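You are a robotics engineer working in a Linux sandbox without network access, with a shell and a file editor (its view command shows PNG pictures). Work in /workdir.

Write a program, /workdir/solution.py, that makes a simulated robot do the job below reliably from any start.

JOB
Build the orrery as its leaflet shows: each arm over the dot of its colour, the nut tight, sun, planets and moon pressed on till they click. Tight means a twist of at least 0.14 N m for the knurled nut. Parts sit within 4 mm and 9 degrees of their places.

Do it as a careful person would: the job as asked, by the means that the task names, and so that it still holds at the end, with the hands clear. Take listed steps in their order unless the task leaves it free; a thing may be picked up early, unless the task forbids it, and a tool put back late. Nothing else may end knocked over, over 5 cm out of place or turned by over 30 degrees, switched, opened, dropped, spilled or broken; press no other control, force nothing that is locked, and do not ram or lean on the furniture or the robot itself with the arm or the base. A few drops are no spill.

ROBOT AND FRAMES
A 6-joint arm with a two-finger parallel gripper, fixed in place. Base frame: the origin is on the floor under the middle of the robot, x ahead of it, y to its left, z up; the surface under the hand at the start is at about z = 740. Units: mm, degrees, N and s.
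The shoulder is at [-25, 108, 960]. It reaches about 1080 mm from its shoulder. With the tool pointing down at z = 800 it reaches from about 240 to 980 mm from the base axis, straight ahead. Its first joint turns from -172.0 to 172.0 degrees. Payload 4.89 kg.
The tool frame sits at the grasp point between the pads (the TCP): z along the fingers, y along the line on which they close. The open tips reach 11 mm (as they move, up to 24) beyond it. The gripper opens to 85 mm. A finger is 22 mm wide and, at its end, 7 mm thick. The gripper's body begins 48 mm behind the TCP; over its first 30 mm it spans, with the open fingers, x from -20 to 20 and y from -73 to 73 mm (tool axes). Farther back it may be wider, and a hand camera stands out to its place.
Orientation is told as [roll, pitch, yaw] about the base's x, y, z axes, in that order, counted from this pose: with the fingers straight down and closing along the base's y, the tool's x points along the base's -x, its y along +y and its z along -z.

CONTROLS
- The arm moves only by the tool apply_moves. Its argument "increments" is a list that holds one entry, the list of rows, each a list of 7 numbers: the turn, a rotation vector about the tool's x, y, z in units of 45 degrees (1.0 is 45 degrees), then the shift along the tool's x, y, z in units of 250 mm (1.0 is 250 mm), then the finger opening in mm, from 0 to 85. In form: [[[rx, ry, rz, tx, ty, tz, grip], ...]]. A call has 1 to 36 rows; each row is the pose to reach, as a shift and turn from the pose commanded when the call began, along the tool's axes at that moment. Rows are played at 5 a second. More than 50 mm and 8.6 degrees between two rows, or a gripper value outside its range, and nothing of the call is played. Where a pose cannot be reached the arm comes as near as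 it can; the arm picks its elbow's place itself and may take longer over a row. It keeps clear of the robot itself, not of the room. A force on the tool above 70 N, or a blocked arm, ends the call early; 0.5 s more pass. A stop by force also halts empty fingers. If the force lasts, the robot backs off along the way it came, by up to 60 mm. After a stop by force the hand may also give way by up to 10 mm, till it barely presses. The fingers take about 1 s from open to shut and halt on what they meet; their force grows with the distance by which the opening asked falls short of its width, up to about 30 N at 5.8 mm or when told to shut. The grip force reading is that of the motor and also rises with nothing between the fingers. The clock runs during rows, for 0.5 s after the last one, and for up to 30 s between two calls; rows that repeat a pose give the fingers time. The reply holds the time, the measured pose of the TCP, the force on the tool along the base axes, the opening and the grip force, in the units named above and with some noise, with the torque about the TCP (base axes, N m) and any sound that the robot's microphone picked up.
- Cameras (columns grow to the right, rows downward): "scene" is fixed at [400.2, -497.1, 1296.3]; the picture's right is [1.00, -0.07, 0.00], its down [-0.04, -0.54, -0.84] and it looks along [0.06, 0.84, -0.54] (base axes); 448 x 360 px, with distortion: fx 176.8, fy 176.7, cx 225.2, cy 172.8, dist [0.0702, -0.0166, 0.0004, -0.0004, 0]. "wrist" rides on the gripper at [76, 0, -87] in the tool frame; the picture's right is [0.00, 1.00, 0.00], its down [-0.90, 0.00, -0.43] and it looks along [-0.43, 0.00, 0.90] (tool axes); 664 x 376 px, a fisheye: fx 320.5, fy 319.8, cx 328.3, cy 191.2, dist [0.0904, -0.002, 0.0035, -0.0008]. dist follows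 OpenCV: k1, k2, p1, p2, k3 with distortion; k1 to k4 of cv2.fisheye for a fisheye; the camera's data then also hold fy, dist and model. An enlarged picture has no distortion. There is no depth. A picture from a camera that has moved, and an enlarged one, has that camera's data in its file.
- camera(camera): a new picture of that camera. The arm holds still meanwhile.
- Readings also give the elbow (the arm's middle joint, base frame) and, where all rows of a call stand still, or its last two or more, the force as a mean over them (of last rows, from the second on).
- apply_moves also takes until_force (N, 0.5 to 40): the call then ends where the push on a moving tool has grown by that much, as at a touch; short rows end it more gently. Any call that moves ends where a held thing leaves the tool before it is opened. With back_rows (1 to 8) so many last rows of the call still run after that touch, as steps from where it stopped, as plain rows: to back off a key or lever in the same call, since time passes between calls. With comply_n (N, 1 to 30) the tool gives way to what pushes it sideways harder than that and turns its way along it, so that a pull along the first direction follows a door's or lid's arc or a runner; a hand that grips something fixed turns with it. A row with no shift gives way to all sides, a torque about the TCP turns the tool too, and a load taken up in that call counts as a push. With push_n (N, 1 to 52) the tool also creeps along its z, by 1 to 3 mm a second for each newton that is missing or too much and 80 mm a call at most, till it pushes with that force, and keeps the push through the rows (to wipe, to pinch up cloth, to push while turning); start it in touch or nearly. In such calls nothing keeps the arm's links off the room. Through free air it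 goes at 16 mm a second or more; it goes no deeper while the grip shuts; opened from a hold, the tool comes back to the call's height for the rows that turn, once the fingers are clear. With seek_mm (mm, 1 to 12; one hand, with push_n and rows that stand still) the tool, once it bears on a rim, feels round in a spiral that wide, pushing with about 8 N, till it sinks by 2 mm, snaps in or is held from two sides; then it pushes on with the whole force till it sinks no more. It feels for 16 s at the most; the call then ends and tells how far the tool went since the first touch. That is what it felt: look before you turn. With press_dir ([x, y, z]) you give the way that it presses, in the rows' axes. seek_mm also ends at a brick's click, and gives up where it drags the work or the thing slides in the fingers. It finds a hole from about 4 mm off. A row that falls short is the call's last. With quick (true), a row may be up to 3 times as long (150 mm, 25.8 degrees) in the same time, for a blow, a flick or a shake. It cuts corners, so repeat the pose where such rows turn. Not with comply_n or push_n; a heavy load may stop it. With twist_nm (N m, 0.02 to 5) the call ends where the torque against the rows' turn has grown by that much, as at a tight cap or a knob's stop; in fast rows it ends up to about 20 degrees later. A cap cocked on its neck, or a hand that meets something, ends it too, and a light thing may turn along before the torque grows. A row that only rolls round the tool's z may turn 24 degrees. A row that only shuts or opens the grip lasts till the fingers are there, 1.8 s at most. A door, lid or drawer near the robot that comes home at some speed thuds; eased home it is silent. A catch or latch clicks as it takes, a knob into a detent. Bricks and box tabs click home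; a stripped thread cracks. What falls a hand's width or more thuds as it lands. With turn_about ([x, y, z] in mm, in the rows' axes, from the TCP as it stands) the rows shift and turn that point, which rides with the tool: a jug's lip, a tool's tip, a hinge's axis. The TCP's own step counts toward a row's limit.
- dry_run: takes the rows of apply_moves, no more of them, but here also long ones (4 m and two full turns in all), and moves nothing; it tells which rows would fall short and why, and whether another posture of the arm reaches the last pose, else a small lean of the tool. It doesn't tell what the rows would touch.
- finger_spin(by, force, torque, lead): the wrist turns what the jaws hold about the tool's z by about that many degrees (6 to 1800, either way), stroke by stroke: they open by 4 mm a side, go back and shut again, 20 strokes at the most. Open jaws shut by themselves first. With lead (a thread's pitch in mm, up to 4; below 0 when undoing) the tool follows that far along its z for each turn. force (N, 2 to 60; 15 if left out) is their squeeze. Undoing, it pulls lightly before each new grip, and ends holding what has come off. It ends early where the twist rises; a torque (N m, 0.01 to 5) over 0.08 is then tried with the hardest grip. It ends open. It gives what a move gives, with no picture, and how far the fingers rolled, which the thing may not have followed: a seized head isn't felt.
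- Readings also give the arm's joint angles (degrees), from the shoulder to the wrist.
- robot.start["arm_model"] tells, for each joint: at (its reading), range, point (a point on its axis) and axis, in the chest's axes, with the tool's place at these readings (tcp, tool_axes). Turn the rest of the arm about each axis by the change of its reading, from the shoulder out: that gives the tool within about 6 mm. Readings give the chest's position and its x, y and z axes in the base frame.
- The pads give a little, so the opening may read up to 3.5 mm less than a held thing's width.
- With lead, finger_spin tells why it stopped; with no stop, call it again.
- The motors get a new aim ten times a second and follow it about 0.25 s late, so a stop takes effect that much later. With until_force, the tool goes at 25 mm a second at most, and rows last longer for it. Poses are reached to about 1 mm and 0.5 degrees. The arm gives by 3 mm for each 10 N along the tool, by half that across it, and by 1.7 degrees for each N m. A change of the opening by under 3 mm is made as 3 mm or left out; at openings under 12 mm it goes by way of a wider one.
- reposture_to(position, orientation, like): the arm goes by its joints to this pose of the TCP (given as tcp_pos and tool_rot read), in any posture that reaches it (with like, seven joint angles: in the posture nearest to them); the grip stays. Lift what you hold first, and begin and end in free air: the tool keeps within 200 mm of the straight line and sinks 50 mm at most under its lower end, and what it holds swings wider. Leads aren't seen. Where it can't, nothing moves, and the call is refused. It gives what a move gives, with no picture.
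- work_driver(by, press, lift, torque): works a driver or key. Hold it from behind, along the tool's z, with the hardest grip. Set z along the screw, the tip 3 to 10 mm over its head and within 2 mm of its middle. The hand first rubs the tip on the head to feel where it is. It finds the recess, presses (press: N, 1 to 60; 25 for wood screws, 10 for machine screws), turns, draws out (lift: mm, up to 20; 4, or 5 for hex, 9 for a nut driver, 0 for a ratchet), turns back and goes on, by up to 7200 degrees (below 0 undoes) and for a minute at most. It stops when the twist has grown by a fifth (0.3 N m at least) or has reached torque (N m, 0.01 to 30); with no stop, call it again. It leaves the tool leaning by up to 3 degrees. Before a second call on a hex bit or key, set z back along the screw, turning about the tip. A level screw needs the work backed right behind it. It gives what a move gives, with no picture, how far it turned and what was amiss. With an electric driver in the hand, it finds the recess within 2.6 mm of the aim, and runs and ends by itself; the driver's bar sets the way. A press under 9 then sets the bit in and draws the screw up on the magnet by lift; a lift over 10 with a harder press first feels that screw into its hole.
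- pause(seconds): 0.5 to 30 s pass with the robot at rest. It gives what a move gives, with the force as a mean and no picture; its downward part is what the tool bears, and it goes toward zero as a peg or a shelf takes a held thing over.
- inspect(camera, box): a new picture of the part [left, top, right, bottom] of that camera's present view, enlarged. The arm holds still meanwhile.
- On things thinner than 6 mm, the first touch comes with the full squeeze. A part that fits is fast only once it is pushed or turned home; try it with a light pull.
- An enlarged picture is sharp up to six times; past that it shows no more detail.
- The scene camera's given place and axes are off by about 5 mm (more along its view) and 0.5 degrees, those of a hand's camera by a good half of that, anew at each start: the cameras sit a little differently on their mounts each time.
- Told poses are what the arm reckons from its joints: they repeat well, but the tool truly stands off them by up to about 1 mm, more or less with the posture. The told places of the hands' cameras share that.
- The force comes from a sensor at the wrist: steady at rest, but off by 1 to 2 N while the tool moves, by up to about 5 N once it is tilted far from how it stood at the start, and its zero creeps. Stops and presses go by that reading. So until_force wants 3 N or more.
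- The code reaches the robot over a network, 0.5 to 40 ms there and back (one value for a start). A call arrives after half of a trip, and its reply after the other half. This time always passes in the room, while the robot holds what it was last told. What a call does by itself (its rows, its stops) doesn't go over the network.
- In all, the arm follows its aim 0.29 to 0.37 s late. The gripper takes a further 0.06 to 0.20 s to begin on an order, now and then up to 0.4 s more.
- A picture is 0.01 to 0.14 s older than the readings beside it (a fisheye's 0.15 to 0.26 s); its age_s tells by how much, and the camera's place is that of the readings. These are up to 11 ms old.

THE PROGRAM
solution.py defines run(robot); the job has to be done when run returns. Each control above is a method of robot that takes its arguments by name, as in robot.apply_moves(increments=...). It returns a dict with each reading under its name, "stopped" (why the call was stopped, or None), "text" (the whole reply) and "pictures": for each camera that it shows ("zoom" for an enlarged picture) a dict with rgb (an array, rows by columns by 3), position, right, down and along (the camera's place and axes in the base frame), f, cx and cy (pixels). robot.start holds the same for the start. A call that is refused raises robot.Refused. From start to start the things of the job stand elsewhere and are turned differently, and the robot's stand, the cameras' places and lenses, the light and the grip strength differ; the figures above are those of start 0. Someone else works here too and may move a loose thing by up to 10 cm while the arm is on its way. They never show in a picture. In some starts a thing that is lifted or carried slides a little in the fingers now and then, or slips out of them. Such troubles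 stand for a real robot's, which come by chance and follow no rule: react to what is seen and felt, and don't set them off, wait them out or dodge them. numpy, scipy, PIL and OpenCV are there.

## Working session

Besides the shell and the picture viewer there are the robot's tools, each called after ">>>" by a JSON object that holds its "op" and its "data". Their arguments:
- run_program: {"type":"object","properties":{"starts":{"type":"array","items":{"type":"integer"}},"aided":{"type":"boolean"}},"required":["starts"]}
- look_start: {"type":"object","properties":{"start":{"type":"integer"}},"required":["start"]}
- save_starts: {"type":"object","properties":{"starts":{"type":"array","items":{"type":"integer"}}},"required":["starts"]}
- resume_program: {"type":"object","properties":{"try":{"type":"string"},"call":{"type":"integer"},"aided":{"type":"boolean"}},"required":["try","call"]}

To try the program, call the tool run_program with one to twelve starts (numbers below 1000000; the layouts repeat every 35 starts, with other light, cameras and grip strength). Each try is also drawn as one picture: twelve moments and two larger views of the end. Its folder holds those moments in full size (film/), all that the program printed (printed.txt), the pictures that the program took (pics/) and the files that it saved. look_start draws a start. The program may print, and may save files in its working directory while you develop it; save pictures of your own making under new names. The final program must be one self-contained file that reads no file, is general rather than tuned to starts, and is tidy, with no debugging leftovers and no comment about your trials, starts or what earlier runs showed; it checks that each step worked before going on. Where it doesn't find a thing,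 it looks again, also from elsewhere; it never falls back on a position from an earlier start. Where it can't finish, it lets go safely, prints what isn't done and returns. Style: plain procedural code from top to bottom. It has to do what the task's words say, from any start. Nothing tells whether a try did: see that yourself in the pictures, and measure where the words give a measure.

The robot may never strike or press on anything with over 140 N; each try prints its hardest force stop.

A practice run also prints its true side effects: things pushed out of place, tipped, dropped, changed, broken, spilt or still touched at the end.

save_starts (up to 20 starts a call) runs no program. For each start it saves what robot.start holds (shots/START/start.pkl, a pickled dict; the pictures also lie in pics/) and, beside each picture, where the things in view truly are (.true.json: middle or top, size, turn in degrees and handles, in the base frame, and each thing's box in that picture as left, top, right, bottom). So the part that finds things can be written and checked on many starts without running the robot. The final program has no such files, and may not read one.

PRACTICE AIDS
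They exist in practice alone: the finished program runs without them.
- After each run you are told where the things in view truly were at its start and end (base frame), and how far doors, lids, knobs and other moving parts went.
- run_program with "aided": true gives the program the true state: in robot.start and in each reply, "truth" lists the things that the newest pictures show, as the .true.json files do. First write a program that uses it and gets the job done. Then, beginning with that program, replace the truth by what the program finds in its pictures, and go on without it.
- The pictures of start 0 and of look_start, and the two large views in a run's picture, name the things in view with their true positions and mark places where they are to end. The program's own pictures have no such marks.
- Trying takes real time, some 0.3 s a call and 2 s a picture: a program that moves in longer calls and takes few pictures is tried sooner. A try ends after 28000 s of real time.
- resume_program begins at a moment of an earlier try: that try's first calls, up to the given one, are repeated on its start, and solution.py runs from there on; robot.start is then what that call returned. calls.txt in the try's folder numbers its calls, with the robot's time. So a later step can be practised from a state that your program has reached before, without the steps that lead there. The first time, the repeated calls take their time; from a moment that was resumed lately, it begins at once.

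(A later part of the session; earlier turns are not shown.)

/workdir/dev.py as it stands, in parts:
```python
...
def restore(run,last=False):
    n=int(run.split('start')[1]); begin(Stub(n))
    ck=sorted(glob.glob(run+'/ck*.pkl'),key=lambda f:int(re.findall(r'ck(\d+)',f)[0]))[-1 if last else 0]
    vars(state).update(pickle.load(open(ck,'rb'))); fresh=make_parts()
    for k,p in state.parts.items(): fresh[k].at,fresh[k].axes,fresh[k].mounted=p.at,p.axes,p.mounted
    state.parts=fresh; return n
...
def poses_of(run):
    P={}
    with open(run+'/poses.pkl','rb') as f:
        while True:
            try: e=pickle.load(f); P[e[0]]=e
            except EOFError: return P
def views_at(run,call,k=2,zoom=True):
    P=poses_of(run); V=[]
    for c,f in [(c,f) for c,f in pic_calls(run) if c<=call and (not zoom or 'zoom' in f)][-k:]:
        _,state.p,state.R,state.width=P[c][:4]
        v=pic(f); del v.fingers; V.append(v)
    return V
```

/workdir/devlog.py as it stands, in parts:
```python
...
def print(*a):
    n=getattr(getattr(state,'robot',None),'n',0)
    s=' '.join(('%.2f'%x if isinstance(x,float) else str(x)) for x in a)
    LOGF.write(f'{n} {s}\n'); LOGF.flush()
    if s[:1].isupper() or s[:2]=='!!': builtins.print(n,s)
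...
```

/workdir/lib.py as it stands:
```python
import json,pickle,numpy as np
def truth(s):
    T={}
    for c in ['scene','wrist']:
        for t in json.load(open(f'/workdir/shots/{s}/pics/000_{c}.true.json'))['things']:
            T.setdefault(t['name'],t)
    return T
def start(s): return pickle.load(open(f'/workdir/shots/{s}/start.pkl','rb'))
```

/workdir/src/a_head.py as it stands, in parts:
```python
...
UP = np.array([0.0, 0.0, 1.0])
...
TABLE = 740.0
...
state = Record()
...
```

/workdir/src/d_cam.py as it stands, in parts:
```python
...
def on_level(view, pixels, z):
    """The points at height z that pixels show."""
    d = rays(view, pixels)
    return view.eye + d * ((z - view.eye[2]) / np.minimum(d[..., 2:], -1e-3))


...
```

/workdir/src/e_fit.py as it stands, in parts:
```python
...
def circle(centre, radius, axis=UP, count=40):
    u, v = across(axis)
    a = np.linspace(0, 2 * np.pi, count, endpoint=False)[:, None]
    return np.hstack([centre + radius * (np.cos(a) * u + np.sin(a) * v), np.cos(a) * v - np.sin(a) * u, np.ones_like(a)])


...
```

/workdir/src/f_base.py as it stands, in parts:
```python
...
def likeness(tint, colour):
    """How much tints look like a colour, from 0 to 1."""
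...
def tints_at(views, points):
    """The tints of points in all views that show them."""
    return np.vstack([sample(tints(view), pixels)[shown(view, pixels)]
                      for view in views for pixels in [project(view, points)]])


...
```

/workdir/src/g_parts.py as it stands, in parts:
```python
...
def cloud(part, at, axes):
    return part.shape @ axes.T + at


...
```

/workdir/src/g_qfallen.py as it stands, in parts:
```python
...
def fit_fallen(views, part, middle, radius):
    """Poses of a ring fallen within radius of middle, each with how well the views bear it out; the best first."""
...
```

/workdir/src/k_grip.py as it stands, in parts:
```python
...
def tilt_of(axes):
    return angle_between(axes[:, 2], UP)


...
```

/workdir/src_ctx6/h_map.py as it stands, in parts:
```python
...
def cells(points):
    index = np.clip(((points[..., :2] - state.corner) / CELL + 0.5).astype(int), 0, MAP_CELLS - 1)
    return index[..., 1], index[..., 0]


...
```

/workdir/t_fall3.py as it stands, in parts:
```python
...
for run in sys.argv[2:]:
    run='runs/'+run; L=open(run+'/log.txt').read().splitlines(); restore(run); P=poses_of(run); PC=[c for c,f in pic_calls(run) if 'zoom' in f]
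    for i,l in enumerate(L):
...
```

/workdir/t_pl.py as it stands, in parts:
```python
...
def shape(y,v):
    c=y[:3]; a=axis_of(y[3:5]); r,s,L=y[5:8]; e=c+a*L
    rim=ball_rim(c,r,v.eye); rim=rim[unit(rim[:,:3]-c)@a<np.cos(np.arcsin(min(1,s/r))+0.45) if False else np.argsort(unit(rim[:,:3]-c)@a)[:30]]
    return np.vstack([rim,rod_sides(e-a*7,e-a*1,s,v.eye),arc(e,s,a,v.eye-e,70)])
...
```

View /tmp/m.png

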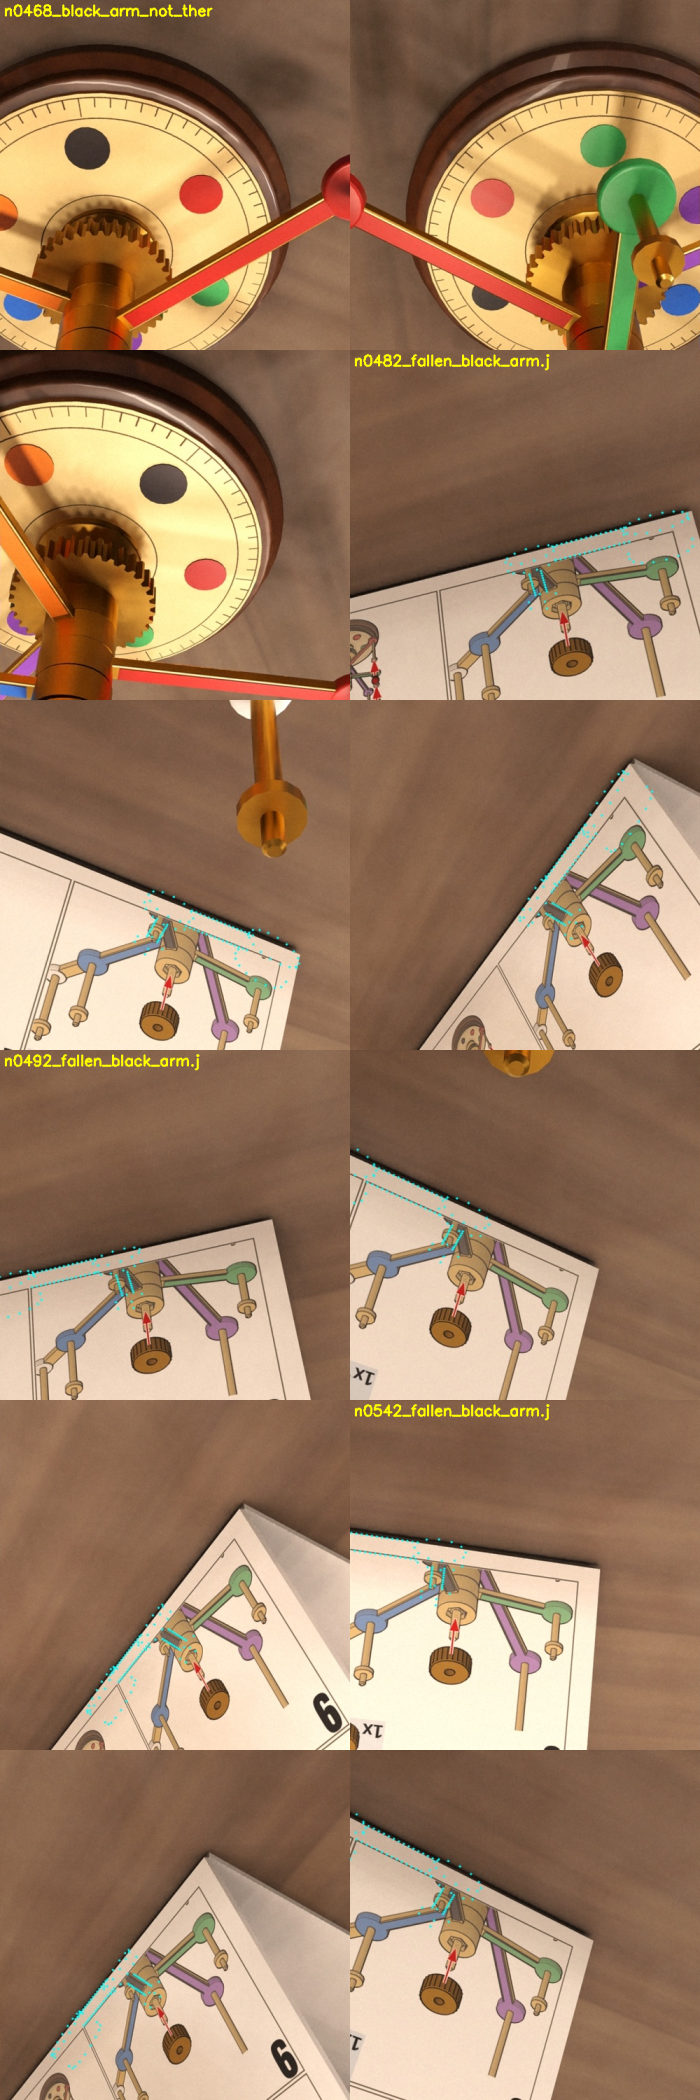

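```bash
cd /workdir && grep -H "see fallen" runs/02[3-7]_start*/log.txt | sed 's/runs\///; s/\/log.txt//' | cut -c1-120; grep -H "take .* cost" runs/02[4-7]_start*/log.txt | awk '{for(i=1;i<=NF;i++) if($i=="cost" && $(i+1)>11) print}' | sed 's/runs\///; s/\/log.txt//' | cut -c1-120
```

```text
025_start11:310 see fallen nut 0.64 [ 880.1 -100.   752.7] 89.99
025_start11:420 see fallen red arm 0.30 [ 803.1 -237.   832.4] 125.06
025_start11:428 see fallen red arm 0.59 [ 849.4 -255.6  753.3] 93.77
025_start11:441 see fallen red arm 0.53 [ 759.6 -104.6  754.1] 94.27
025_start11:454 see fallen red arm 0.58 [ 759.4 -105.   753.6] 94.36
025_start11:467 see fallen red arm 0.54 [ 759.1 -105.2  754.2] 94.33
025_start11:550 see fallen black arm 0.34 [ 815.6 -122.2  789.8] 62.02
025_start11:559 see fallen black arm 0.42 [847.1 -96.6 749.7] 95.51
025_start11:564 see fallen black arm 0.37 [ 709.2 -272.9  827.4] 38.88
025_start11:568 see fallen black arm 0.33 [ 702.5 -233.8  741.8] 70.14
025_start11:572 see fallen black arm 0.35 [ 710.1 -225.9  761.9] 113.61
025_start11:576 see fallen black arm 0.37 [ 630.8 -268.1  770.1] 79.40
025_start11:612 see fallen black arm 0.39 [ 411.7 -557.1  812.9] 103.48
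025_start11:616 see fallen black arm 0.33 [ 413.6 -556.2  813.7] 102.65
025_start11:620 see fallen black arm 0.48 [ 492.6 -511.1  840.4] 117.67
025_start11:657 see fallen black arm 0.23 [ 236.1 -738.   796.5] 24.60
025_start11:661 see fallen black arm 0.36 [ 397.2 -557.2  811.8] 173.92
025_start11:665 see fallen black arm 0.33 [ 418.3 -558.2  789.8] 104.27
025_start11:701 see fallen black arm 0.20 [ 238.7 -680.8  750.9] 40.33
025_start11:707 see fallen black arm 0.33 [ 236.5 -706.6  813.3] 45.74
025_start11:713 see fallen black arm 0.33 [ 206.1 -764.7  758. ] 65.32
025_start11:749 see fallen black arm 0.32 [ 389.8 -587.9  823.7] 91.03
025_start11:754 see fallen black arm 0.28 [ 322.6 -660.5  763.9] 93.33
025_start11:758 see fallen black arm 0.35 [ 402.2 -514.9  734.9] 88.59
025_start22:315 see fallen purple arm 0.60 [275.2 884.3 738.5] 0.60
025_start22:361 see fallen red arm 0.76 [415.4 723.9 814.9] 94.42
025_start24:310 see fallen nut 0.64 [ 860.  -167.7  752.2] 89.39
025_start24:357 see fallen purple arm 0.42 [686.5 225.9 776. ] 93.97
025_start24:365 see fallen purple arm 0.21 [702.9 169.  796.6] 15.68
025_start24:369 see fallen purple arm 0.23 [773.6 194.8 742.5] 37.66
025_start24:373 see fallen purple arm 0.59 [686.2 227.  777.6] 93.29
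025_start24:379 see fallen purple arm 0.46 [688.1 224.7 772.6] 93.81
025_start24:387 see fallen purple arm 0.27 [714.8 150.3 910.2] 138.19
025_start24:391 see fallen purple arm 0.33 [680.7 226.7 816.4] 94.69
025_start24:396 see fallen purple arm 0.25 [630.7 250.  899. ] 126.90
025_start24:432 see fallen purple arm 0.40 [644.4 153.8 867.8] 36.18
025_start24:436 see fallen purple arm 0.41 [699.2 233.1 811.1] 95.00
025_start24:440 see fallen purple arm 0.72 [686.5 227.  777.7] 93.03
025_start24:446 see fallen purple arm 0.61 [686.6 226.8 777.9] 93.14
025_start24:452 see fallen purple arm 0.63 [686.6 227.1 777.8] 92.68
025_start28:302 see fallen nut 0.59 [772.2  -4.2 752.4] 89.28
025_start28:386 see fallen red arm 0.71 [571.6 523.1 753. ] 94.87
025_start28:399 see fallen red arm 0.64 [411.7 560.1 753. ] 94.42
025_start28:412 see fallen red arm 0.65 [411.3 560.7 752.7] 94.39
025_start28:425 see fallen red arm 0.70 [411.7 560.7 752.8] 94.18
025_start28:438 see fallen red arm 0.59 [412.2 560.5 752.4] 94.29
025_start28:452 see fallen red arm 0.65 [412.  560.7 752.9] 94.17
025_start28:465 see fallen red arm 0.59 [412.  560.2 752.1] 94.24
025_start28:478 see fallen red arm 0.64 [411.9 560.2 752.3] 94.28
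025_start28:491 see fallen red arm 0.64 [411.8 561.2 753.3] 94.36
025_start28:504 see fallen red arm 0.68 [411.3 560.8 752.7] 94.23
025_start28:517 see fallen red arm 0.65 [412.3 560.9 752.7] 94.37
025_start28:530 see fallen red arm 0.64 [411.5 560.1 753. ] 94.29
025_start28:543 see fallen red arm 0.66 [412.1 561.  752.5] 94.18
025_start28:556 see fallen red arm 0.56 [411.3 559.8 751.4] 93.52
025_start28:569 see fallen red arm 0.62 [411.8 560.9 753. ] 94.21
025_start28:582 see fallen red arm 0.67 [412.3 560.7 752.4] 94.20
025_start28:595 see fallen red arm 0.57 [411.8 560.8 752.4] 94.04
025_start28:608 see fallen red arm 0.52 [411.5 560.7 752.5] 93.78
025_start28:621 see fallen red arm 0.61 [412.2 560.5 752.7] 94.11
025_start28:634 see fallen red arm 0.54 [412.  560.7 753. ] 93.81
025_start28:648 see fallen red arm 0.65 [411.8 560.3 752.6] 94.17
025_start28:661 see fallen red arm 0.62 [411.5 560.4 752.5] 94.05
025_start28:674 see fallen red arm 0.64 [412.2 560.3 752.8] 94.24
025_start28:687 see fallen red arm 0.59 [411.7 560.8 752.6] 94.00
025_start3:480 see fallen green arm 0.00 [649.6 357.2 767. ] 33.34
025_start3:489 see fallen green arm 0.54 [731.3 366.8 752.3] 90.20
025_start3:558 see fallen nut 0.64 [590.9 524.5 751.3] 90.63
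025_start30:499 see fallen green arm 0.61 [637.4 548.3 752.1] 89.36
025_start30:512 see fallen green arm 0.53 [532.2 526.9 752.3] 89.70
025_start30:590 see fallen black arm 0.31 [713.5 437.3 753.1] 152.50
025_start30:595 see fallen black arm 0.35 [1020.2    9.2  735. ] 52.82
025_start30:599 see fallen black arm 0.35 [947.1 -29.5 840.8] 40.78
025_start30:604 see fallen black arm 0.26 [967.5   3.2 794.8] 21.79
025_start30:640 see fallen black arm 0.26 [1094.3  -36.3  808.3] 143.75
025_start30:644 see fallen black arm 0.34 [1153.7  -48.3  817.5] 129.10
025_start30:648 see fallen black arm 0.29 [1119.5  -34.4  852.8] 125.36
025_start30:685 see fallen black arm 0.30 [993.9  -0.6 831.9] 94.22
025_start30:690 see fallen black arm 0.36 [1060.4  -20.4  784. ] 104.13
025_start30:694 see fallen black arm 0.30 [1160.  -100.1  767. ] 35.55
025_start30:731 see fallen black arm 0.35 [678.8 363.  768.3] 124.91
025_start30:735 see fallen black arm 0.23 [930.6  40.  767. ] 34.56
025_start30:739 see fallen black arm 0.35 [922.6  23.  858.8] 88.30
025_start30:744 see fallen black arm 0.33 [985.   -5.5 806.6] 76.28
025_start30:781 see fallen black arm 0.30 [1010.    42.   762.7] 37.79
025_start30:785 see fallen black arm 0.26 [1022.5   35.5  785.6] 65.05
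025_start30:789 see fallen black arm 0.45 [1006.    15.9  836. ] 42.35
025_start34:309 see fallen orange arm 0.28 [680.2 238.2 842.1] 102.41
025_start34:317 see fallen orange arm 0.37 [771.8 262.  775.9] 117.55
025_start34:321 see fallen orange arm 0.00 [745.7  14.9 749.1] 81.47
025_start34:325 see fallen orange arm 0.27 [863.3 370.1 762.6] 19.54
025_start34:329 see fallen orange arm 0.30 [816.9 346.4 868.7] 144.60
025_start34:333 see fallen orange arm 0.31 [762.8 339.5 776.4] 21.81
025_start34:369 see fallen orange arm 0.32 [867.5 -57.5 828.1] 68.31
025_start34:373 see fallen orange arm 0.38 [839.9 440.9 889.9] 100.54
025_start34:377 see fallen orange arm 0.35 [1052.8  412.3  823.6] 32.62
025_start34:414 see fallen orange arm 0.63 [745.9 260.  788. ] 21.62
025_start34:455 see fallen red arm 0.23 [579.7 244.4 866.5] 115.82
025_start34:491 see fallen blue arm 0.54 [594.  340.4 741.8] 14.05
025_start7:337 see fallen nut 0.62 [288.4 501.1 753. ] 89.45
025_start7:382 see fallen purple arm 0.64 [457.3 449.8 752.3] 92.87
025_start7:395 see fallen purple arm 0.53 [302.2 292.9 751.8] 92.85
025_start7:409 see fallen purple arm 0.58 [287.6 347.4 752.4] 93.10
025_start7:422 see fallen purple arm 0.52 [287.  346.5 752.2] 93.50
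025_start7:435 see fallen purple arm 0.54 [287.1 345.3 752.3] 93.44
025_start7:448 see fallen purple arm 0.63 [286.5 346.6 749.9] 93.62
025_start7:461 see fallen purple arm 0.73 [287.4 346.7 752.6] 92.99
025_start7:474 see fallen purple arm 0.72 [286.3 346.3 752.1] 93.09
025_start7:487 see fallen purple arm 0.75 [286.9 346.3 752.1] 92.83
025_start7:500 see fallen purple arm 0.69 [287.5 345.8 752.2] 93.21
025_start7:513 see fallen purple arm 0.64 [286.7 346.5 751.1] 92.20
025_start7:593 see fallen blue arm 0.00 [433.8 548.2 733.9] 90.80
025_start7:601 see fallen blue arm 0.57 [331.8 613.3 752.8] 93.99
025_start7:615 see fallen blue arm 0.69 [359.2 393.9 751.8] 93.73
025_start7:657 see fallen green arm 0.66 [493.6 619.2 757.1] 131.61
025_start7:661 see fallen green arm 0.72 [493.9 619.3 756.9] 131.72
025_start7:665 see fallen green arm 0.71 [494.  619.3 756.7] 131.73
025_start7:669 see fallen green arm 0.70 [493.8 619.2 756.8] 131.67
026_start18:343 see fallen blue arm 0.21 [729.5 -14.1 775.3] 24.83
026_start18:347 see fallen blue arm 0.27 [695.7 -19.2 856.8] 153.53
026_start18:351 see fallen blue arm 0.22 [725.  -19.3 741.7] 31.57
026_start18:387 see fallen blue arm 0.20 [802.2 -58.8 763.6] 145.14
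026_start18:391 see fallen blue arm 0.21 [681.8 -34.7 862.2] 126.24
026_start18:396 see fallen blue arm 0.23 [704.8 -32.5 798.3] 20.24
027_start1:468 see fallen black arm 0.40 [745.8 211.7 851.1] 138.87
027_start1:482 see fallen black arm 0.53 [889.2 496.6 749.5] 76.01
027_start1:492 see fallen black arm 0.56 [964.3 424.7 748.9] 76.23
027_start1:500 see fallen black arm 0.51 [965.1 424.9 747.6] 77.02
027_start1:510 see fallen black arm 0.52 [896.2 505.1 747.1] 77.08
027_start1:518 see fallen black arm 0.56 [967.  429.3 747.7] 77.35
027_start1:528 see fallen black arm 0.47 [969.4 430.9 747. ] 76.74
027_start1:542 see fallen black arm 0.53 [968.5 429.6 749.2] 75.87
027_start11:292 see fallen nut 0.69 [880.2 -99.8 751.8] 91.35
027_start11:352 see fallen purple arm 0.64 [ 739.2 -170.3  753.7] 93.24
027_start11:367 see fallen purple arm 0.52 [ 637.4 -144.5  753.7] 93.24
027_start11:382 see fallen purple arm 0.72 [765.1 -47.6 740. ] 0.00
027_start11:434 see fallen red arm 0.69 [ 840.3 -256.7  753.9] 94.64
027_start11:449 see fallen red arm 0.57 [770.9 -56.6 753.9] 94.64
027_start11:536 see fallen black arm 0.37 [ 751.9 -140.4  811.4] 59.65
027_start11:550 see fallen black arm 0.39 [ 701.1 -277.7  806.2] 62.95
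027_start11:556 see fallen black arm 0.54 [773.7 -58.9 753. ] 90.00
027_start13:348 see fallen orange arm 0.68 [542.4 353.6 753.8] 93.81
027_start13:363 see fallen orange arm 0.49 [465.9 423.1 740.8] 3.53
027_start17:382 see fallen red arm 0.32 [731.  137.2 744. ] 126.24
027_start17:396 see fallen red arm 0.56 [717.4 272.4 753.9] 94.64
027_start3:292 see fallen gear 0.36 [639.4 267.2 791.5] 89.28
027_start3:304 see fallen gear 0.25 [584.6 153.2 757.1] 16.59
027_start3:308 see fallen gear 0.45 [601.2 341.9 765.4] 107.57
027_start3:312 see fallen gear 0.40 [693.1 283.2 762.6] 100.66
027_start3:316 see fallen gear 0.41 [596.  332.1 770.8] 107.58
027_start3:413 see fallen orange arm 0.66 [504.6 505.  753.8] 93.81
027_start3:428 see fallen orange arm 0.52 [528.1 427.1 753.8] 93.81
027_start3:444 see fallen orange arm 0.61 [396.8 463.8 740. ] 0.00
027_start3:492 see fallen blue arm 0.67 [367.8 256.8 740. ] 0.00
027_start3:522 see fallen green arm 0.44 [659.5 334.1 832.2] 54.07
027_start3:536 see fallen green arm 0.59 [727.  325.5 753. ] 90.00
027_start3:559 see fallen green arm 0.66 [491.8 430.1 753. ] 90.00
027_start3:625 see fallen nut 0.62 [592.6 534.1 751.5] 90.50
027_start30:352 see fallen purple arm 0.58 [461.8 457.2 740. ] 0.00
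027_start30:463 see fallen green arm 0.36 [702.  421.4 758.1] 42.94
027_start5:330 see fallen purple arm 0.67 [567.8 392.4 744.6] 23.12
027_start5:426 see fallen blue arm 0.61 [473.7 493.8 753.9] 94.39
027_start5:491 see fallen black arm 0.20 [678.  627.9 791.9] 57.39
027_start7:317 see fallen nut 0.61 [287.8 502.6 753. ] 89.62
027_start7:366 see fallen purple arm 0.42 [518.8 367.7 735. ] 68.03
027_start7:381 see fallen purple arm 0.66 [464.4 409.1 753.7] 93.24
027_start7:397 see fallen purple arm 0.66 [545.7 448.4 762.7] 0.22
027_start7:479 see fallen blue arm 0.68 [373.7 510.6 753.9] 94.39
027_start7:526 see fallen green arm 0.72 [490.5 612.9 753. ] 90.00
027_start7:541 see fallen green arm 0.66 [309.9 573.1 753. ] 90.00
024_start1:235 take black planet cost 27.3 lean 30 31.46 [986.  126.5 768. ]
024_start17:236 take blue planet cost 19.7 lean 30 42.45 [1047.1   29.2  767.8]
024_start22:217 take sun cost 26.2 lean 45 47.00 [519.6 416.9 778.9]
024_start22:248 take red planet cost 17.2 lean 38 27.00 [558.  489.8 778.4]
024_start24:561 take black planet cost 17.9 lean 18 25.00 [991.4  66.3 773.8]
024_start24:569 take black planet cost 17.9 lean 18 25.00 [991.3  66.6 774. ]
024_start24:577 take black planet cost 18.1 lean 18 25.00 [991.5  69.5 773.9]
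024_start24:584 take black planet cost 18.0 lean 18 25.00 [991.3  69.5 774. ]
024_start24:591 take black planet cost 18.4 lean 18 25.00 [993.   63.8 773.6]
024_start27:182 take red planet cost 18.1 lean 15 32.90 [818.9 192.5 777.8]
024_start27:226 take black planet cost 18.1 lean 38 25.00 [927.7 188.7 777.9]
024_start27:336 take red arm cost 16.1 lean 0 37.00 [407.5 609.6 769.2]
024_start5:214 take moon cost 24.4 lean 42 33.62 [862.9 153.8 766.9]
024_start5:245 take green planet cost 20.4 lean 15 41.46 [909.6 239.2 778.1]
024_start6:204 take sun cost 12.3 lean 15 57.66 [1007.5   60.8  771.4]
025_start11:264 take blue arm cost 16.3 lean 35 37.00 [ 963.4 -290.3  771.2]
025_start22:204 take sun cost 26.8 lean 0 57.59 [528.3 432.6 782.5]
025_start22:235 take red planet cost 16.8 lean 38 27.00 [558.3 489.8 778.5]
025_start22:361 take red arm cost 24.4 lean 45 37.00 [390.1 735.1 825.3]
025_start22:444 take blue arm cost 26.4 lean 24 37.00 [386.1 648.7 768.2]
025_start22:450 take blue arm cost 26.7 lean 24 37.00 [386.1 648.7 768.2]
025_start22:456 take blue arm cost 31.6 lean 24 37.00 [386.3 649.  768.2]
025_start22:462 take blue arm cost 31.7 lean 24 37.00 [385.9 648.8 768.2]
025_start24:373 take purple arm cost 36.4 lean 45 23 [697.6 231.1 797.6]
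025_start24:440 take purple arm cost 36.4 lean 45 23 [697.8 231.2 797.6]
025_start24:446 take purple arm cost 39.4 lean 30 23 [686.5 214.1 795.9]
025_start24:452 take purple arm cost 39.1 lean 30 23 [686.5 214.5 795.9]
025_start28:207 take sun cost 31.2 lean 30 52.58 [851.9 149.1 777.8]
025_start28:238 take red planet cost 18.5 lean 15 28.16 [885.1 208.7 778.6]
025_start3:489 take green arm cost 12.4 lean 15 23 [738.  366.8 770.1]
025_start30:243 take blue planet cost 16.2 lean 15 32.00 [884.7 238.  777.8]
025_start30:274 take green planet cost 17.4 lean 32 31.00 [825.5 108.8 767.8]
025_start30:309 take blue arm cost 16.4 lean 35 37.00 [631.4 713.1 771.2]
025_start34:197 take green planet cost 20.8 lean 15 41.44 [944.  134.1 778.2]
025_start34:463 take red arm cost 20.8 lean 24 32.00 [525.9 159.9 768.2]
025_start7:273 take blue planet cost 15.3 lean 15 32.00 [804.3 258.3 767.6]
025_start7:382 take purple arm cost 16.7 lean 1 23.00 [533.4 300.  766.7]
026_start10:188 take red planet cost 22.7 lean 30 35.64 [880.2  96.7 768. ]
026_start10:256 take purple arm cost 15.1 lean 0 37.00 [750.1 556.9 769.2]
026_start12:250 take blue planet cost 16.9 lean 38 32.00 [871.9  96.7 777.9]
026_start12:620 take purple planet cost 17.9 lean 0 51.00 [854.8   5.6 786.4]
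026_start14:142 take sun cost 24.2 lean 0 47.08 [814.  308.9 770.9]
026_start14:205 take red planet cost 17.3 lean 37 27.00 [964.6 276.3 767.5]
026_start14:288 take moon cost 24.2 lean 30 32.66 [829.7 423.  768. ]
026_start14:604 take green planet cost 32.5 lean 45 31.00 [567.8 408.5 766.8]
026_start15:173 take orange planet cost 19.3 lean 15 49.95 [959.2 171.3 768.7]
026_start18:155 take sun cost 11.3 lean 15 42.00 [967.9  91.9 770.3]
026_start18:186 take orange planet cost 24.5 lean 0 51.08 [883.8 154.4 781.2]
026_start18:217 take blue planet cost 25.0 lean 0 42.46 [925.4 130.3 777.3]
026_start18:280 take green planet cost 22.3 lean 0 41.47 [935.8  55.8 765.6]
026_start18:711 take moon cost 17.0 lean 0 23.00 [819.5 267.  774.2]
026_start8:232 take orange planet cost 24.7 lean 0 43.20 [ 720.4 -152.2  780.7]
026_start9:173 take orange planet cost 18.0 lean 31 41.00 [740.2 470.5 767.9]
026_start9:191 take moon cost 22.7 lean 15 32.73 [729.8 411.2 779. ]
026_start9:223 take green planet cost 22.0 lean 42 41.48 [729.2 525.  766.7]
027_start1:240 take black planet cost 24.0 lean 30 31.45 [985.8 126.3 768. ]
027_start1:270 take black planet cost 20.4 lean 42 23.07 [1023.7   97.2  766.9]
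027_start1:314 take green arm cost 16.9 lean 0 37.00 [830.8 379.9 769.2]
027_start1:482 take black arm cost 123.9 lean 47 18 [885.5 502.3 769.1]
027_start1:492 take black arm cost 362.0 lean 34 18.00 [939.4 465.9 770.9]
027_start1:500 take black arm cost 412.7 lean 30 18.00 [937.4 469.1 769.6]
027_start1:510 take black arm cost 401.3 lean 32 18.00 [941.6 470.9 770.4]
027_start1:518 take black arm cost 361.9 lean 32 18.00 [935.3 476.  771.9]
027_start1:542 take black arm cost 416.7 lean 30 18.00 [942.  475.8 769. ]
027_start11:246 take blue arm cost 14.9 lean 35 37.00 [ 963.4 -290.4  771.2]
027_start11:434 take red arm cost 12.7 lean 5 23 [ 847.4 -255.   769.9]
027_start13:247 take red planet cost 20.4 lean 42 37.18 [1075.3   93.4  766.8]
027_start17:231 take blue planet cost 19.6 lean 30 42.46 [1047.2   29.   767.8]
027_start3:536 take green arm cost 27.9 lean 17 23.00 [803.6 300.2 768.9]
027_start30:257 take blue planet cost 16.2 lean 15 32.00 [885.  237.9 777.6]
027_start30:305 take blue arm cost 22.2 lean 35 37.00 [619.9 723.9 771.2]
027_start30:511 take nut cost 29.0 lean 42 33.00 [851.  353.3 767.2]
027_start5:208 take moon cost 24.6 lean 45 33.62 [862.3 154.6 766.4]
027_start5:239 take green planet cost 20.3 lean 15 41.46 [910.8 239.6 777.8]
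027_start5:505 take black arm cost 35.6 lean 12 32.00 [739.5 602.1 769.2]
027_start7:526 take green arm cost 11.6 lean 15 15.00 [443.8 620.2 767.5]
```

```bash
cd /workdir && cat t_fall3.py; cat t_fall2.py | head -60
```

```text
from dev import *
import dev
ims=[]
# wide searches following an injected drop
for run in sys.argv[2:]:
    run='runs/'+run; L=open(run+'/log.txt').read().splitlines(); restore(run); P=poses_of(run); PC=[c for c,f in pic_calls(run) if 'zoom' in f]
    for i,l in enumerate(L):
        m=re.match(r"(\d+) ([A-Za-z]+ arm): injected drop at \[(.*?)\]: (.*)\.",l)
        if not m: continue
        name=m[2].lower(); nt=[x for x in L[i:i+8] if name+' not there' in x]
        if not nt: continue
        n0=int(nt[0].split()[0]); n=[c for c in PC if c>n0][1]; part=state.parts[name]; part.fell=True; state.base=P[n][6]
        for k,p in state.parts.items():
            if p.kind!='sphere' and list(state.parts).index(k)<list(state.parts).index(name): p.mounted=True; p.at,p.axes=mounted_pose(p)
        part.at=None
        V=views_at(run,n); mid=at_height(np.array(m[3].split(),float),TABLE+10); rad=170+0.5*part.reach; t=time.time()
        feet=foot_sightings(V,part,mid,rad); fits=fit_fallen(V,part,mid,rad)
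        print(run[5:],n,name,m[4],'feet',np.array(feet).round().astype(int).tolist(),'\n     ',[((at+axes@[part.reach/2,0,ARMS[part.colour][1]/2]).round().astype(int).tolist(),round(tilt_of(axes)),round(float(q),2)) for at,axes,q in fits[:3]],'%.0fs'%(time.time()-t))
        for v in V:
            at,axes,q=fits[0]; o=ring_outline(part,at,axes,v.eye); im=dots(v.rgb.copy(),project(v,o[o[:,6]>0,:3]),r=2); dots(im,project(v,np.array(feet)),(255,0,255),6)
            ims.append(cv2.resize(im,(330,330),interpolation=cv2.INTER_AREA))
sheet(ims,4,out=sys.argv[1])
from dev import *
import dev
ims=[]
for run in sys.argv[1:]:
    run='runs/'+run; L=open(run+'/log.txt').read().splitlines(); restore(run); P=poses_of(run); seen=set(); cnt={}
    for i,l in enumerate(L):
        m=re.match(r"(\d+) see fallen ([a-z]+ arm) ([\d.]+) \[(.*?)\] ([\d.]+)",l)
        if not m: continue
        cnt[m[2]]=cnt.get(m[2],0)+1
        if cnt[m[2]]>4: continue
        n=int(m[1]); part=state.parts[m[2]]; part.fell=True; old=np.array(m[4].split(),float); state.base=P[n][6]
        V=views_at(run,n); mid=on_level(V[0],np.array(V[0].rgb.shape[1::-1])/2,TABLE+10)
        fits=fit_fallen(V,part,mid,50+0.4*part.reach); at,axes,q=fits[0]
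        G=righting_grasps(part,at,axes) if q>0.5 else []
        print(run[5:],n,part.name,'old',m[3],old,m[5],'new %.2f'%q,at,'%.0f'%tilt_of(axes),'| %.2f'%fits[1][2],sorted([(round(g.cost,1),g.tilt,g.width) for g in G])[:1])
```

```bash
cd /workdir && cat > t_brass.py <<'EOF'
from dev import *
import dev
def brass_share(views, part, at, axes):
    pts = [circle(UP * part.height / 2, 9.5, count=12)[:, :3]]
    if part.kind == "arm":
        pts.append(np.linspace([part.reach, 0, 9], [part.reach, 0, part.collar], 12))
    out=[]
    for p in pts:
        t = tints_at(views, p @ axes.T + at)
        out.append((likeness(t, "brass").mean() if len(t) else -1))
    return np.array(out)
R=[]
for run in sys.argv[1:]:
    run='runs/'+run; L=open(run+'/log.txt').read().splitlines(); restore(run); P=poses_of(run); cnt={}
    for i,l in enumerate(L):
        m=re.match(r"(\d+) see fallen ([a-z]+ arm|nut|gear) ([\d.]+) \[(.*?)\] ([\d.]+)",l)
        if not m or float(m[3])<0.39: continue
        cnt[m[2]]=cnt.get(m[2],0)+1
        if cnt[m[2]]>3: continue
        n=int(m[1]); part=state.parts[m[2]]; part.fell=True; old=np.array(m[4].split(),float); state.base=P[n][6]
        V=views_at(run,n,3 if run[5:8]=='027' and part.kind=='arm' else 2); mid=on_level(V[0],np.array(V[0].rgb.shape[1::-1])/2,TABLE+10)
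        fits=fit_fallen(V,part,mid,50+0.4*part.pivot); at,axes,q=fits[0]
        print(run[5:],n,part.name,'old',m[3],old,m[5],'new %.2f'%q,at,'%.0f'%tilt_of(axes),'brass',brass_share(V,part,at,axes),'clutter',np.median(state.clutter[cells(cloud(part,at,axes))]),flush=True)
EOF
(python t_brass.py 027_start1 027_start11 027_start13 027_start17 027_start3 027_start30 > /tmp/ba.txt 2>&1 & python t_brass.py 027_start5 027_start7 025_start24 025_start7 025_start34 025_start22 025_start11 > /tmp/bb.txt 2>&1; wait); cat /tmp/ba.txt /tmp/bb.txt
```

```text
027_start1 468 black arm old 0.40 [745.8 211.7 851.1] 138.87 new 0.36 [737.46 288.22 832.41] 35 brass [0.6  0.01] clutter 0.0
027_start1 482 black arm old 0.53 [889.2 496.6 749.5] 76.01 new 0.52 [961.12 421.58 750.62] 76 brass [0.   0.01] clutter 0.0
027_start1 492 black arm old 0.56 [964.3 424.7 748.9] 76.23 new 0.53 [965.3  423.08 749.52] 77 brass [0. 0.] clutter 892.7386
027_start11 292 nut old 0.69 [880.2 -99.8 751.8] 91.35 new 0.66 [880.21 -99.79 751.86] 91 brass [0.97] clutter 0.0
027_start11 352 purple arm old 0.64 [ 739.2 -170.3  753.7] 93.24 new 0.64 [ 739.19 -170.31  753.66] 93 brass [0.81 0.43] clutter 0.0
027_start11 367 purple arm old 0.52 [ 637.4 -144.5  753.7] 93.24 new 0.54 [ 637.36 -144.54  753.66] 93 brass [0.8  0.69] clutter 0.0
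027_start11 382 purple arm old 0.72 [765.1 -47.6 740. ] 0.00 new 0.68 [765.08 -47.53 740.  ] 0 brass [0.63 0.57] clutter 0.0
027_start11 434 red arm old 0.69 [ 840.3 -256.7  753.9] 94.64 new 0.68 [ 840.3  -256.73  753.93] 95 brass [0.86 0.92] clutter 0.0
027_start11 449 red arm old 0.57 [770.9 -56.6 753.9] 94.64 new 0.57 [770.85 -56.57 753.93] 95 brass [0.94 0.69] clutter 0.0
027_start11 550 black arm old 0.39 [ 701.1 -277.7  806.2] 62.95 new 0.35 [ 707.07 -285.25  778.37] 94 brass [0.94 0.29] clutter 0.0
027_start11 556 black arm old 0.54 [773.7 -58.9 753. ] 90.00 new 0.64 [773.47 -59.07 753.  ] 90 brass [0.84 0.75] clutter 0.0
027_start13 348 orange arm old 0.68 [542.4 353.6 753.8] 93.81 new 0.69 [542.38 353.57 753.77] 94 brass [0.95 0.11] clutter 0.0
027_start13 363 orange arm old 0.49 [465.9 423.1 740.8] 3.53 new 0.49 [465.89 423.13 740.8 ] 4 brass [0.65 1.  ] clutter 0.0
027_start17 396 red arm old 0.56 [717.4 272.4 753.9] 94.64 new 0.57 [717.22 272.43 753.93] 95 brass [0.89 0.67] clutter 0.0
027_start3 308 gear old 0.45 [601.2 341.9 765.4] 107.57 new 0.42 [601.08 341.72 765.73] 108 brass [0.] clutter 0.0
027_start3 312 gear old 0.40 [693.1 283.2 762.6] 100.66 new 0.41 [636.77 342.9  763.6 ] 78 brass [0.09] clutter 0.0
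027_start3 316 gear old 0.41 [596.  332.1 770.8] 107.58 new 0.38 [593.59 333.87 771.68] 105 brass [0.02] clutter 0.0
027_start3 413 orange arm old 0.66 [504.6 505.  753.8] 93.81 new 0.66 [504.61 505.05 753.77] 94 brass [0.96 0.77] clutter 0.0
027_start3 428 orange arm old 0.52 [528.1 427.1 753.8] 93.81 new 0.54 [527.96 427.03 753.77] 94 brass [0.92 0.44] clutter 0.0
027_start3 444 orange arm old 0.61 [396.8 463.8 740. ] 0.00 new 0.63 [396.84 463.78 740.  ] 0 brass [-1.  1.] clutter 0.0
027_start3 492 blue arm old 0.67 [367.8 256.8 740. ] 0.00 new 0.69 [367.83 256.76 740.  ] 0 brass [1.   0.58] clutter 0.0
027_start3 522 green arm old 0.44 [659.5 334.1 832.2] 54.07 new 0.28 [669.73 390.07 803.06] 90 brass [0.18 0.  ] clutter 0.0
027_start3 536 green arm old 0.59 [727.  325.5 753. ] 90.00 new 0.59 [726.95 325.45 753.  ] 90 brass [0.73 0.94] clutter 0.0
027_start3 559 green arm old 0.66 [491.8 430.1 753. ] 90.00 new 0.64 [491.78 430.18 753.  ] 90 brass [0.91 0.95] clutter 0.0
027_start3 625 nut old 0.62 [592.6 534.1 751.5] 90.50 new 0.61 [592.57 534.02 751.53] 90 brass [0.86] clutter 0.0
027_start30 352 purple arm old 0.58 [461.8 457.2 740. ] 0.00 new 0.61 [461.84 457.2  740.  ] 0 brass [1.   0.66] clutter 0.0
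027_start5 330 purple arm old 0.67 [567.8 392.4 744.6] 23.12 new 0.64 [567.79 392.48 744.57] 23 brass [0.94 0.64] clutter 0.0
027_start5 426 blue arm old 0.61 [473.7 493.8 753.9] 94.39 new 0.60 [473.72 493.85 753.88] 94 brass [0.94 0.7 ] clutter 0.0
027_start7 317 nut old 0.61 [287.8 502.6 753. ] 89.62 new 0.61 [287.79 502.61 752.9 ] 90 brass [0.93] clutter 0.0
027_start7 366 purple arm old 0.42 [518.8 367.7 735. ] 68.03 new 0.60 [464.83 409.01 753.66] 93 brass [ 0.91 -1.  ] clutter 0.0
027_start7 381 purple arm old 0.66 [464.4 409.1 753.7] 93.24 new 0.64 [464.34 409.09 753.66] 93 brass [0.99 0.69] clutter 0.0
027_start7 397 purple arm old 0.66 [545.7 448.4 762.7] 0.22 new 0.65 [545.7  448.47 762.62] 0 brass [-1.    0.72] clutter 0.0
027_start7 479 blue arm old 0.68 [373.7 510.6 753.9] 94.39 new 0.69 [373.71 510.65 753.88] 94 brass [0.88 0.41] clutter 0.0
027_start7 526 green arm old 0.72 [490.5 612.9 753. ] 90.00 new 0.73 [490.52 612.86 753.  ] 90 brass [0.89 1.  ] clutter 0.0
027_start7 541 green arm old 0.66 [309.9 573.1 753. ] 90.00 new 0.67 [309.89 573.07 753.  ] 90 brass [0.99 0.63] clutter 0.0
025_start24 310 nut old 0.64 [ 860.  -167.7  752.2] 89.39 new 0.64 [ 859.55 -179.77  752.12] 90 brass [1.] clutter 0.0
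025_start24 357 purple arm old 0.42 [686.5 225.9 776. ] 93.97 new 0.23 [677.52 281.83 744.61] 78 brass [0.53 0.11] clutter 0.0
025_start24 373 purple arm old 0.59 [686.2 227.  777.6] 93.29 new 0.60 [686.26 227.09 777.59] 93 brass [0.95 0.14] clutter 0.0
025_start24 379 purple arm old 0.46 [688.1 224.7 772.6] 93.81 new 0.52 [686.32 226.96 778.08] 93 brass [0.96 0.82] clutter 0.0
025_start7 337 nut old 0.62 [288.4 501.1 753. ] 89.45 new 0.62 [288.42 501.09 753.  ] 89 brass [0.96] clutter 0.0
025_start7 382 purple arm old 0.64 [457.3 449.8 752.3] 92.87 new 0.72 [457.33 449.56 753.66] 93 brass [0.83 0.39] clutter 0.0
025_start7 395 purple arm old 0.53 [302.2 292.9 751.8] 92.85 new 0.68 [302.4  293.   753.66] 93 brass [1.   0.68] clutter 0.0
025_start7 409 purple arm old 0.58 [287.6 347.4 752.4] 93.10 new 0.63 [287.63 347.38 753.66] 93 brass [0.92 0.28] clutter 0.0
025_start7 601 blue arm old 0.57 [331.8 613.3 752.8] 93.99 new 0.64 [331.8  613.29 753.88] 94 brass [1.   0.49] clutter 0.0
025_start7 615 blue arm old 0.69 [359.2 393.9 751.8] 93.73 new 0.72 [359.34 393.83 753.88] 94 brass [0.88 0.05] clutter 0.0
025_start7 657 green arm old 0.66 [493.6 619.2 757.1] 131.61 new 0.65 [493.61 619.19 757.01] 132 brass [0.99 0.81] clutter 0.0
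025_start7 661 green arm old 0.72 [493.9 619.3 756.9] 131.72 new 0.71 [493.89 619.32 756.92] 132 brass [1.   0.88] clutter 0.0
025_start7 665 green arm old 0.71 [494.  619.3 756.7] 131.73 new 0.72 [493.95 619.31 756.7 ] 132 brass [1.   0.88] clutter 0.0
025_start34 414 orange arm old 0.63 [745.9 260.  788. ] 21.62 new 0.59 [745.75 259.93 788.32] 22 brass [0.96 1.  ] clutter 0.0
025_start34 491 blue arm old 0.54 [594.  340.4 741.8] 14.05 new 0.53 [593.97 340.48 741.85] 14 brass [1.   0.86] clutter 0.0
025_start22 315 purple arm old 0.60 [275.2 884.3 738.5] 0.60 new 0.69 [275.09 884.26 740.  ] 0 brass [0.86 0.68] clutter 0.0
025_start22 361 red arm old 0.76 [415.4 723.9 814.9] 94.42 new 0.33 [420.63 717.65 753.93] 95 brass [0.62 0.48] clutter 0.0
025_start11 310 nut old 0.64 [ 880.1 -100.   752.7] 89.99 new 0.65 [ 880.14 -100.02  752.53] 90 brass [1.] clutter 0.0
025_start11 428 red arm old 0.59 [ 849.4 -255.6  753.3] 93.77 new 0.67 [ 849.46 -255.63  753.93] 95 brass [0.88 0.95] clutter 0.0
025_start11 441 red arm old 0.53 [ 759.6 -104.6  754.1] 94.27 new 0.59 [ 759.9  -104.56  753.93] 95 brass [0.92 0.64] clutter 0.0
025_start11 454 red arm old 0.58 [ 759.4 -105.   753.6] 94.36 new 0.63 [ 759.59 -105.    753.93] 95 brass [0.92 0.66] clutter 0.0
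025_start11 559 black arm old 0.42 [847.1 -96.6 749.7] 95.51 new 0.66 [846.55 -97.2  753.  ] 90 brass [1.   0.62] clutter 0.0
025_start11 612 black arm old 0.39 [ 411.7 -557.1  812.9] 103.48 new 0.52 [ 390.87 -537.82  753.  ] 90 brass [0.59 0.2 ] clutter 826.0
025_start11 620 black arm old 0.48 [ 492.6 -511.1  840.4] 117.67 new 0.51 [ 423.12 -565.14  753.  ] 90 brass [0.5  0.91] clutter 826.0
```

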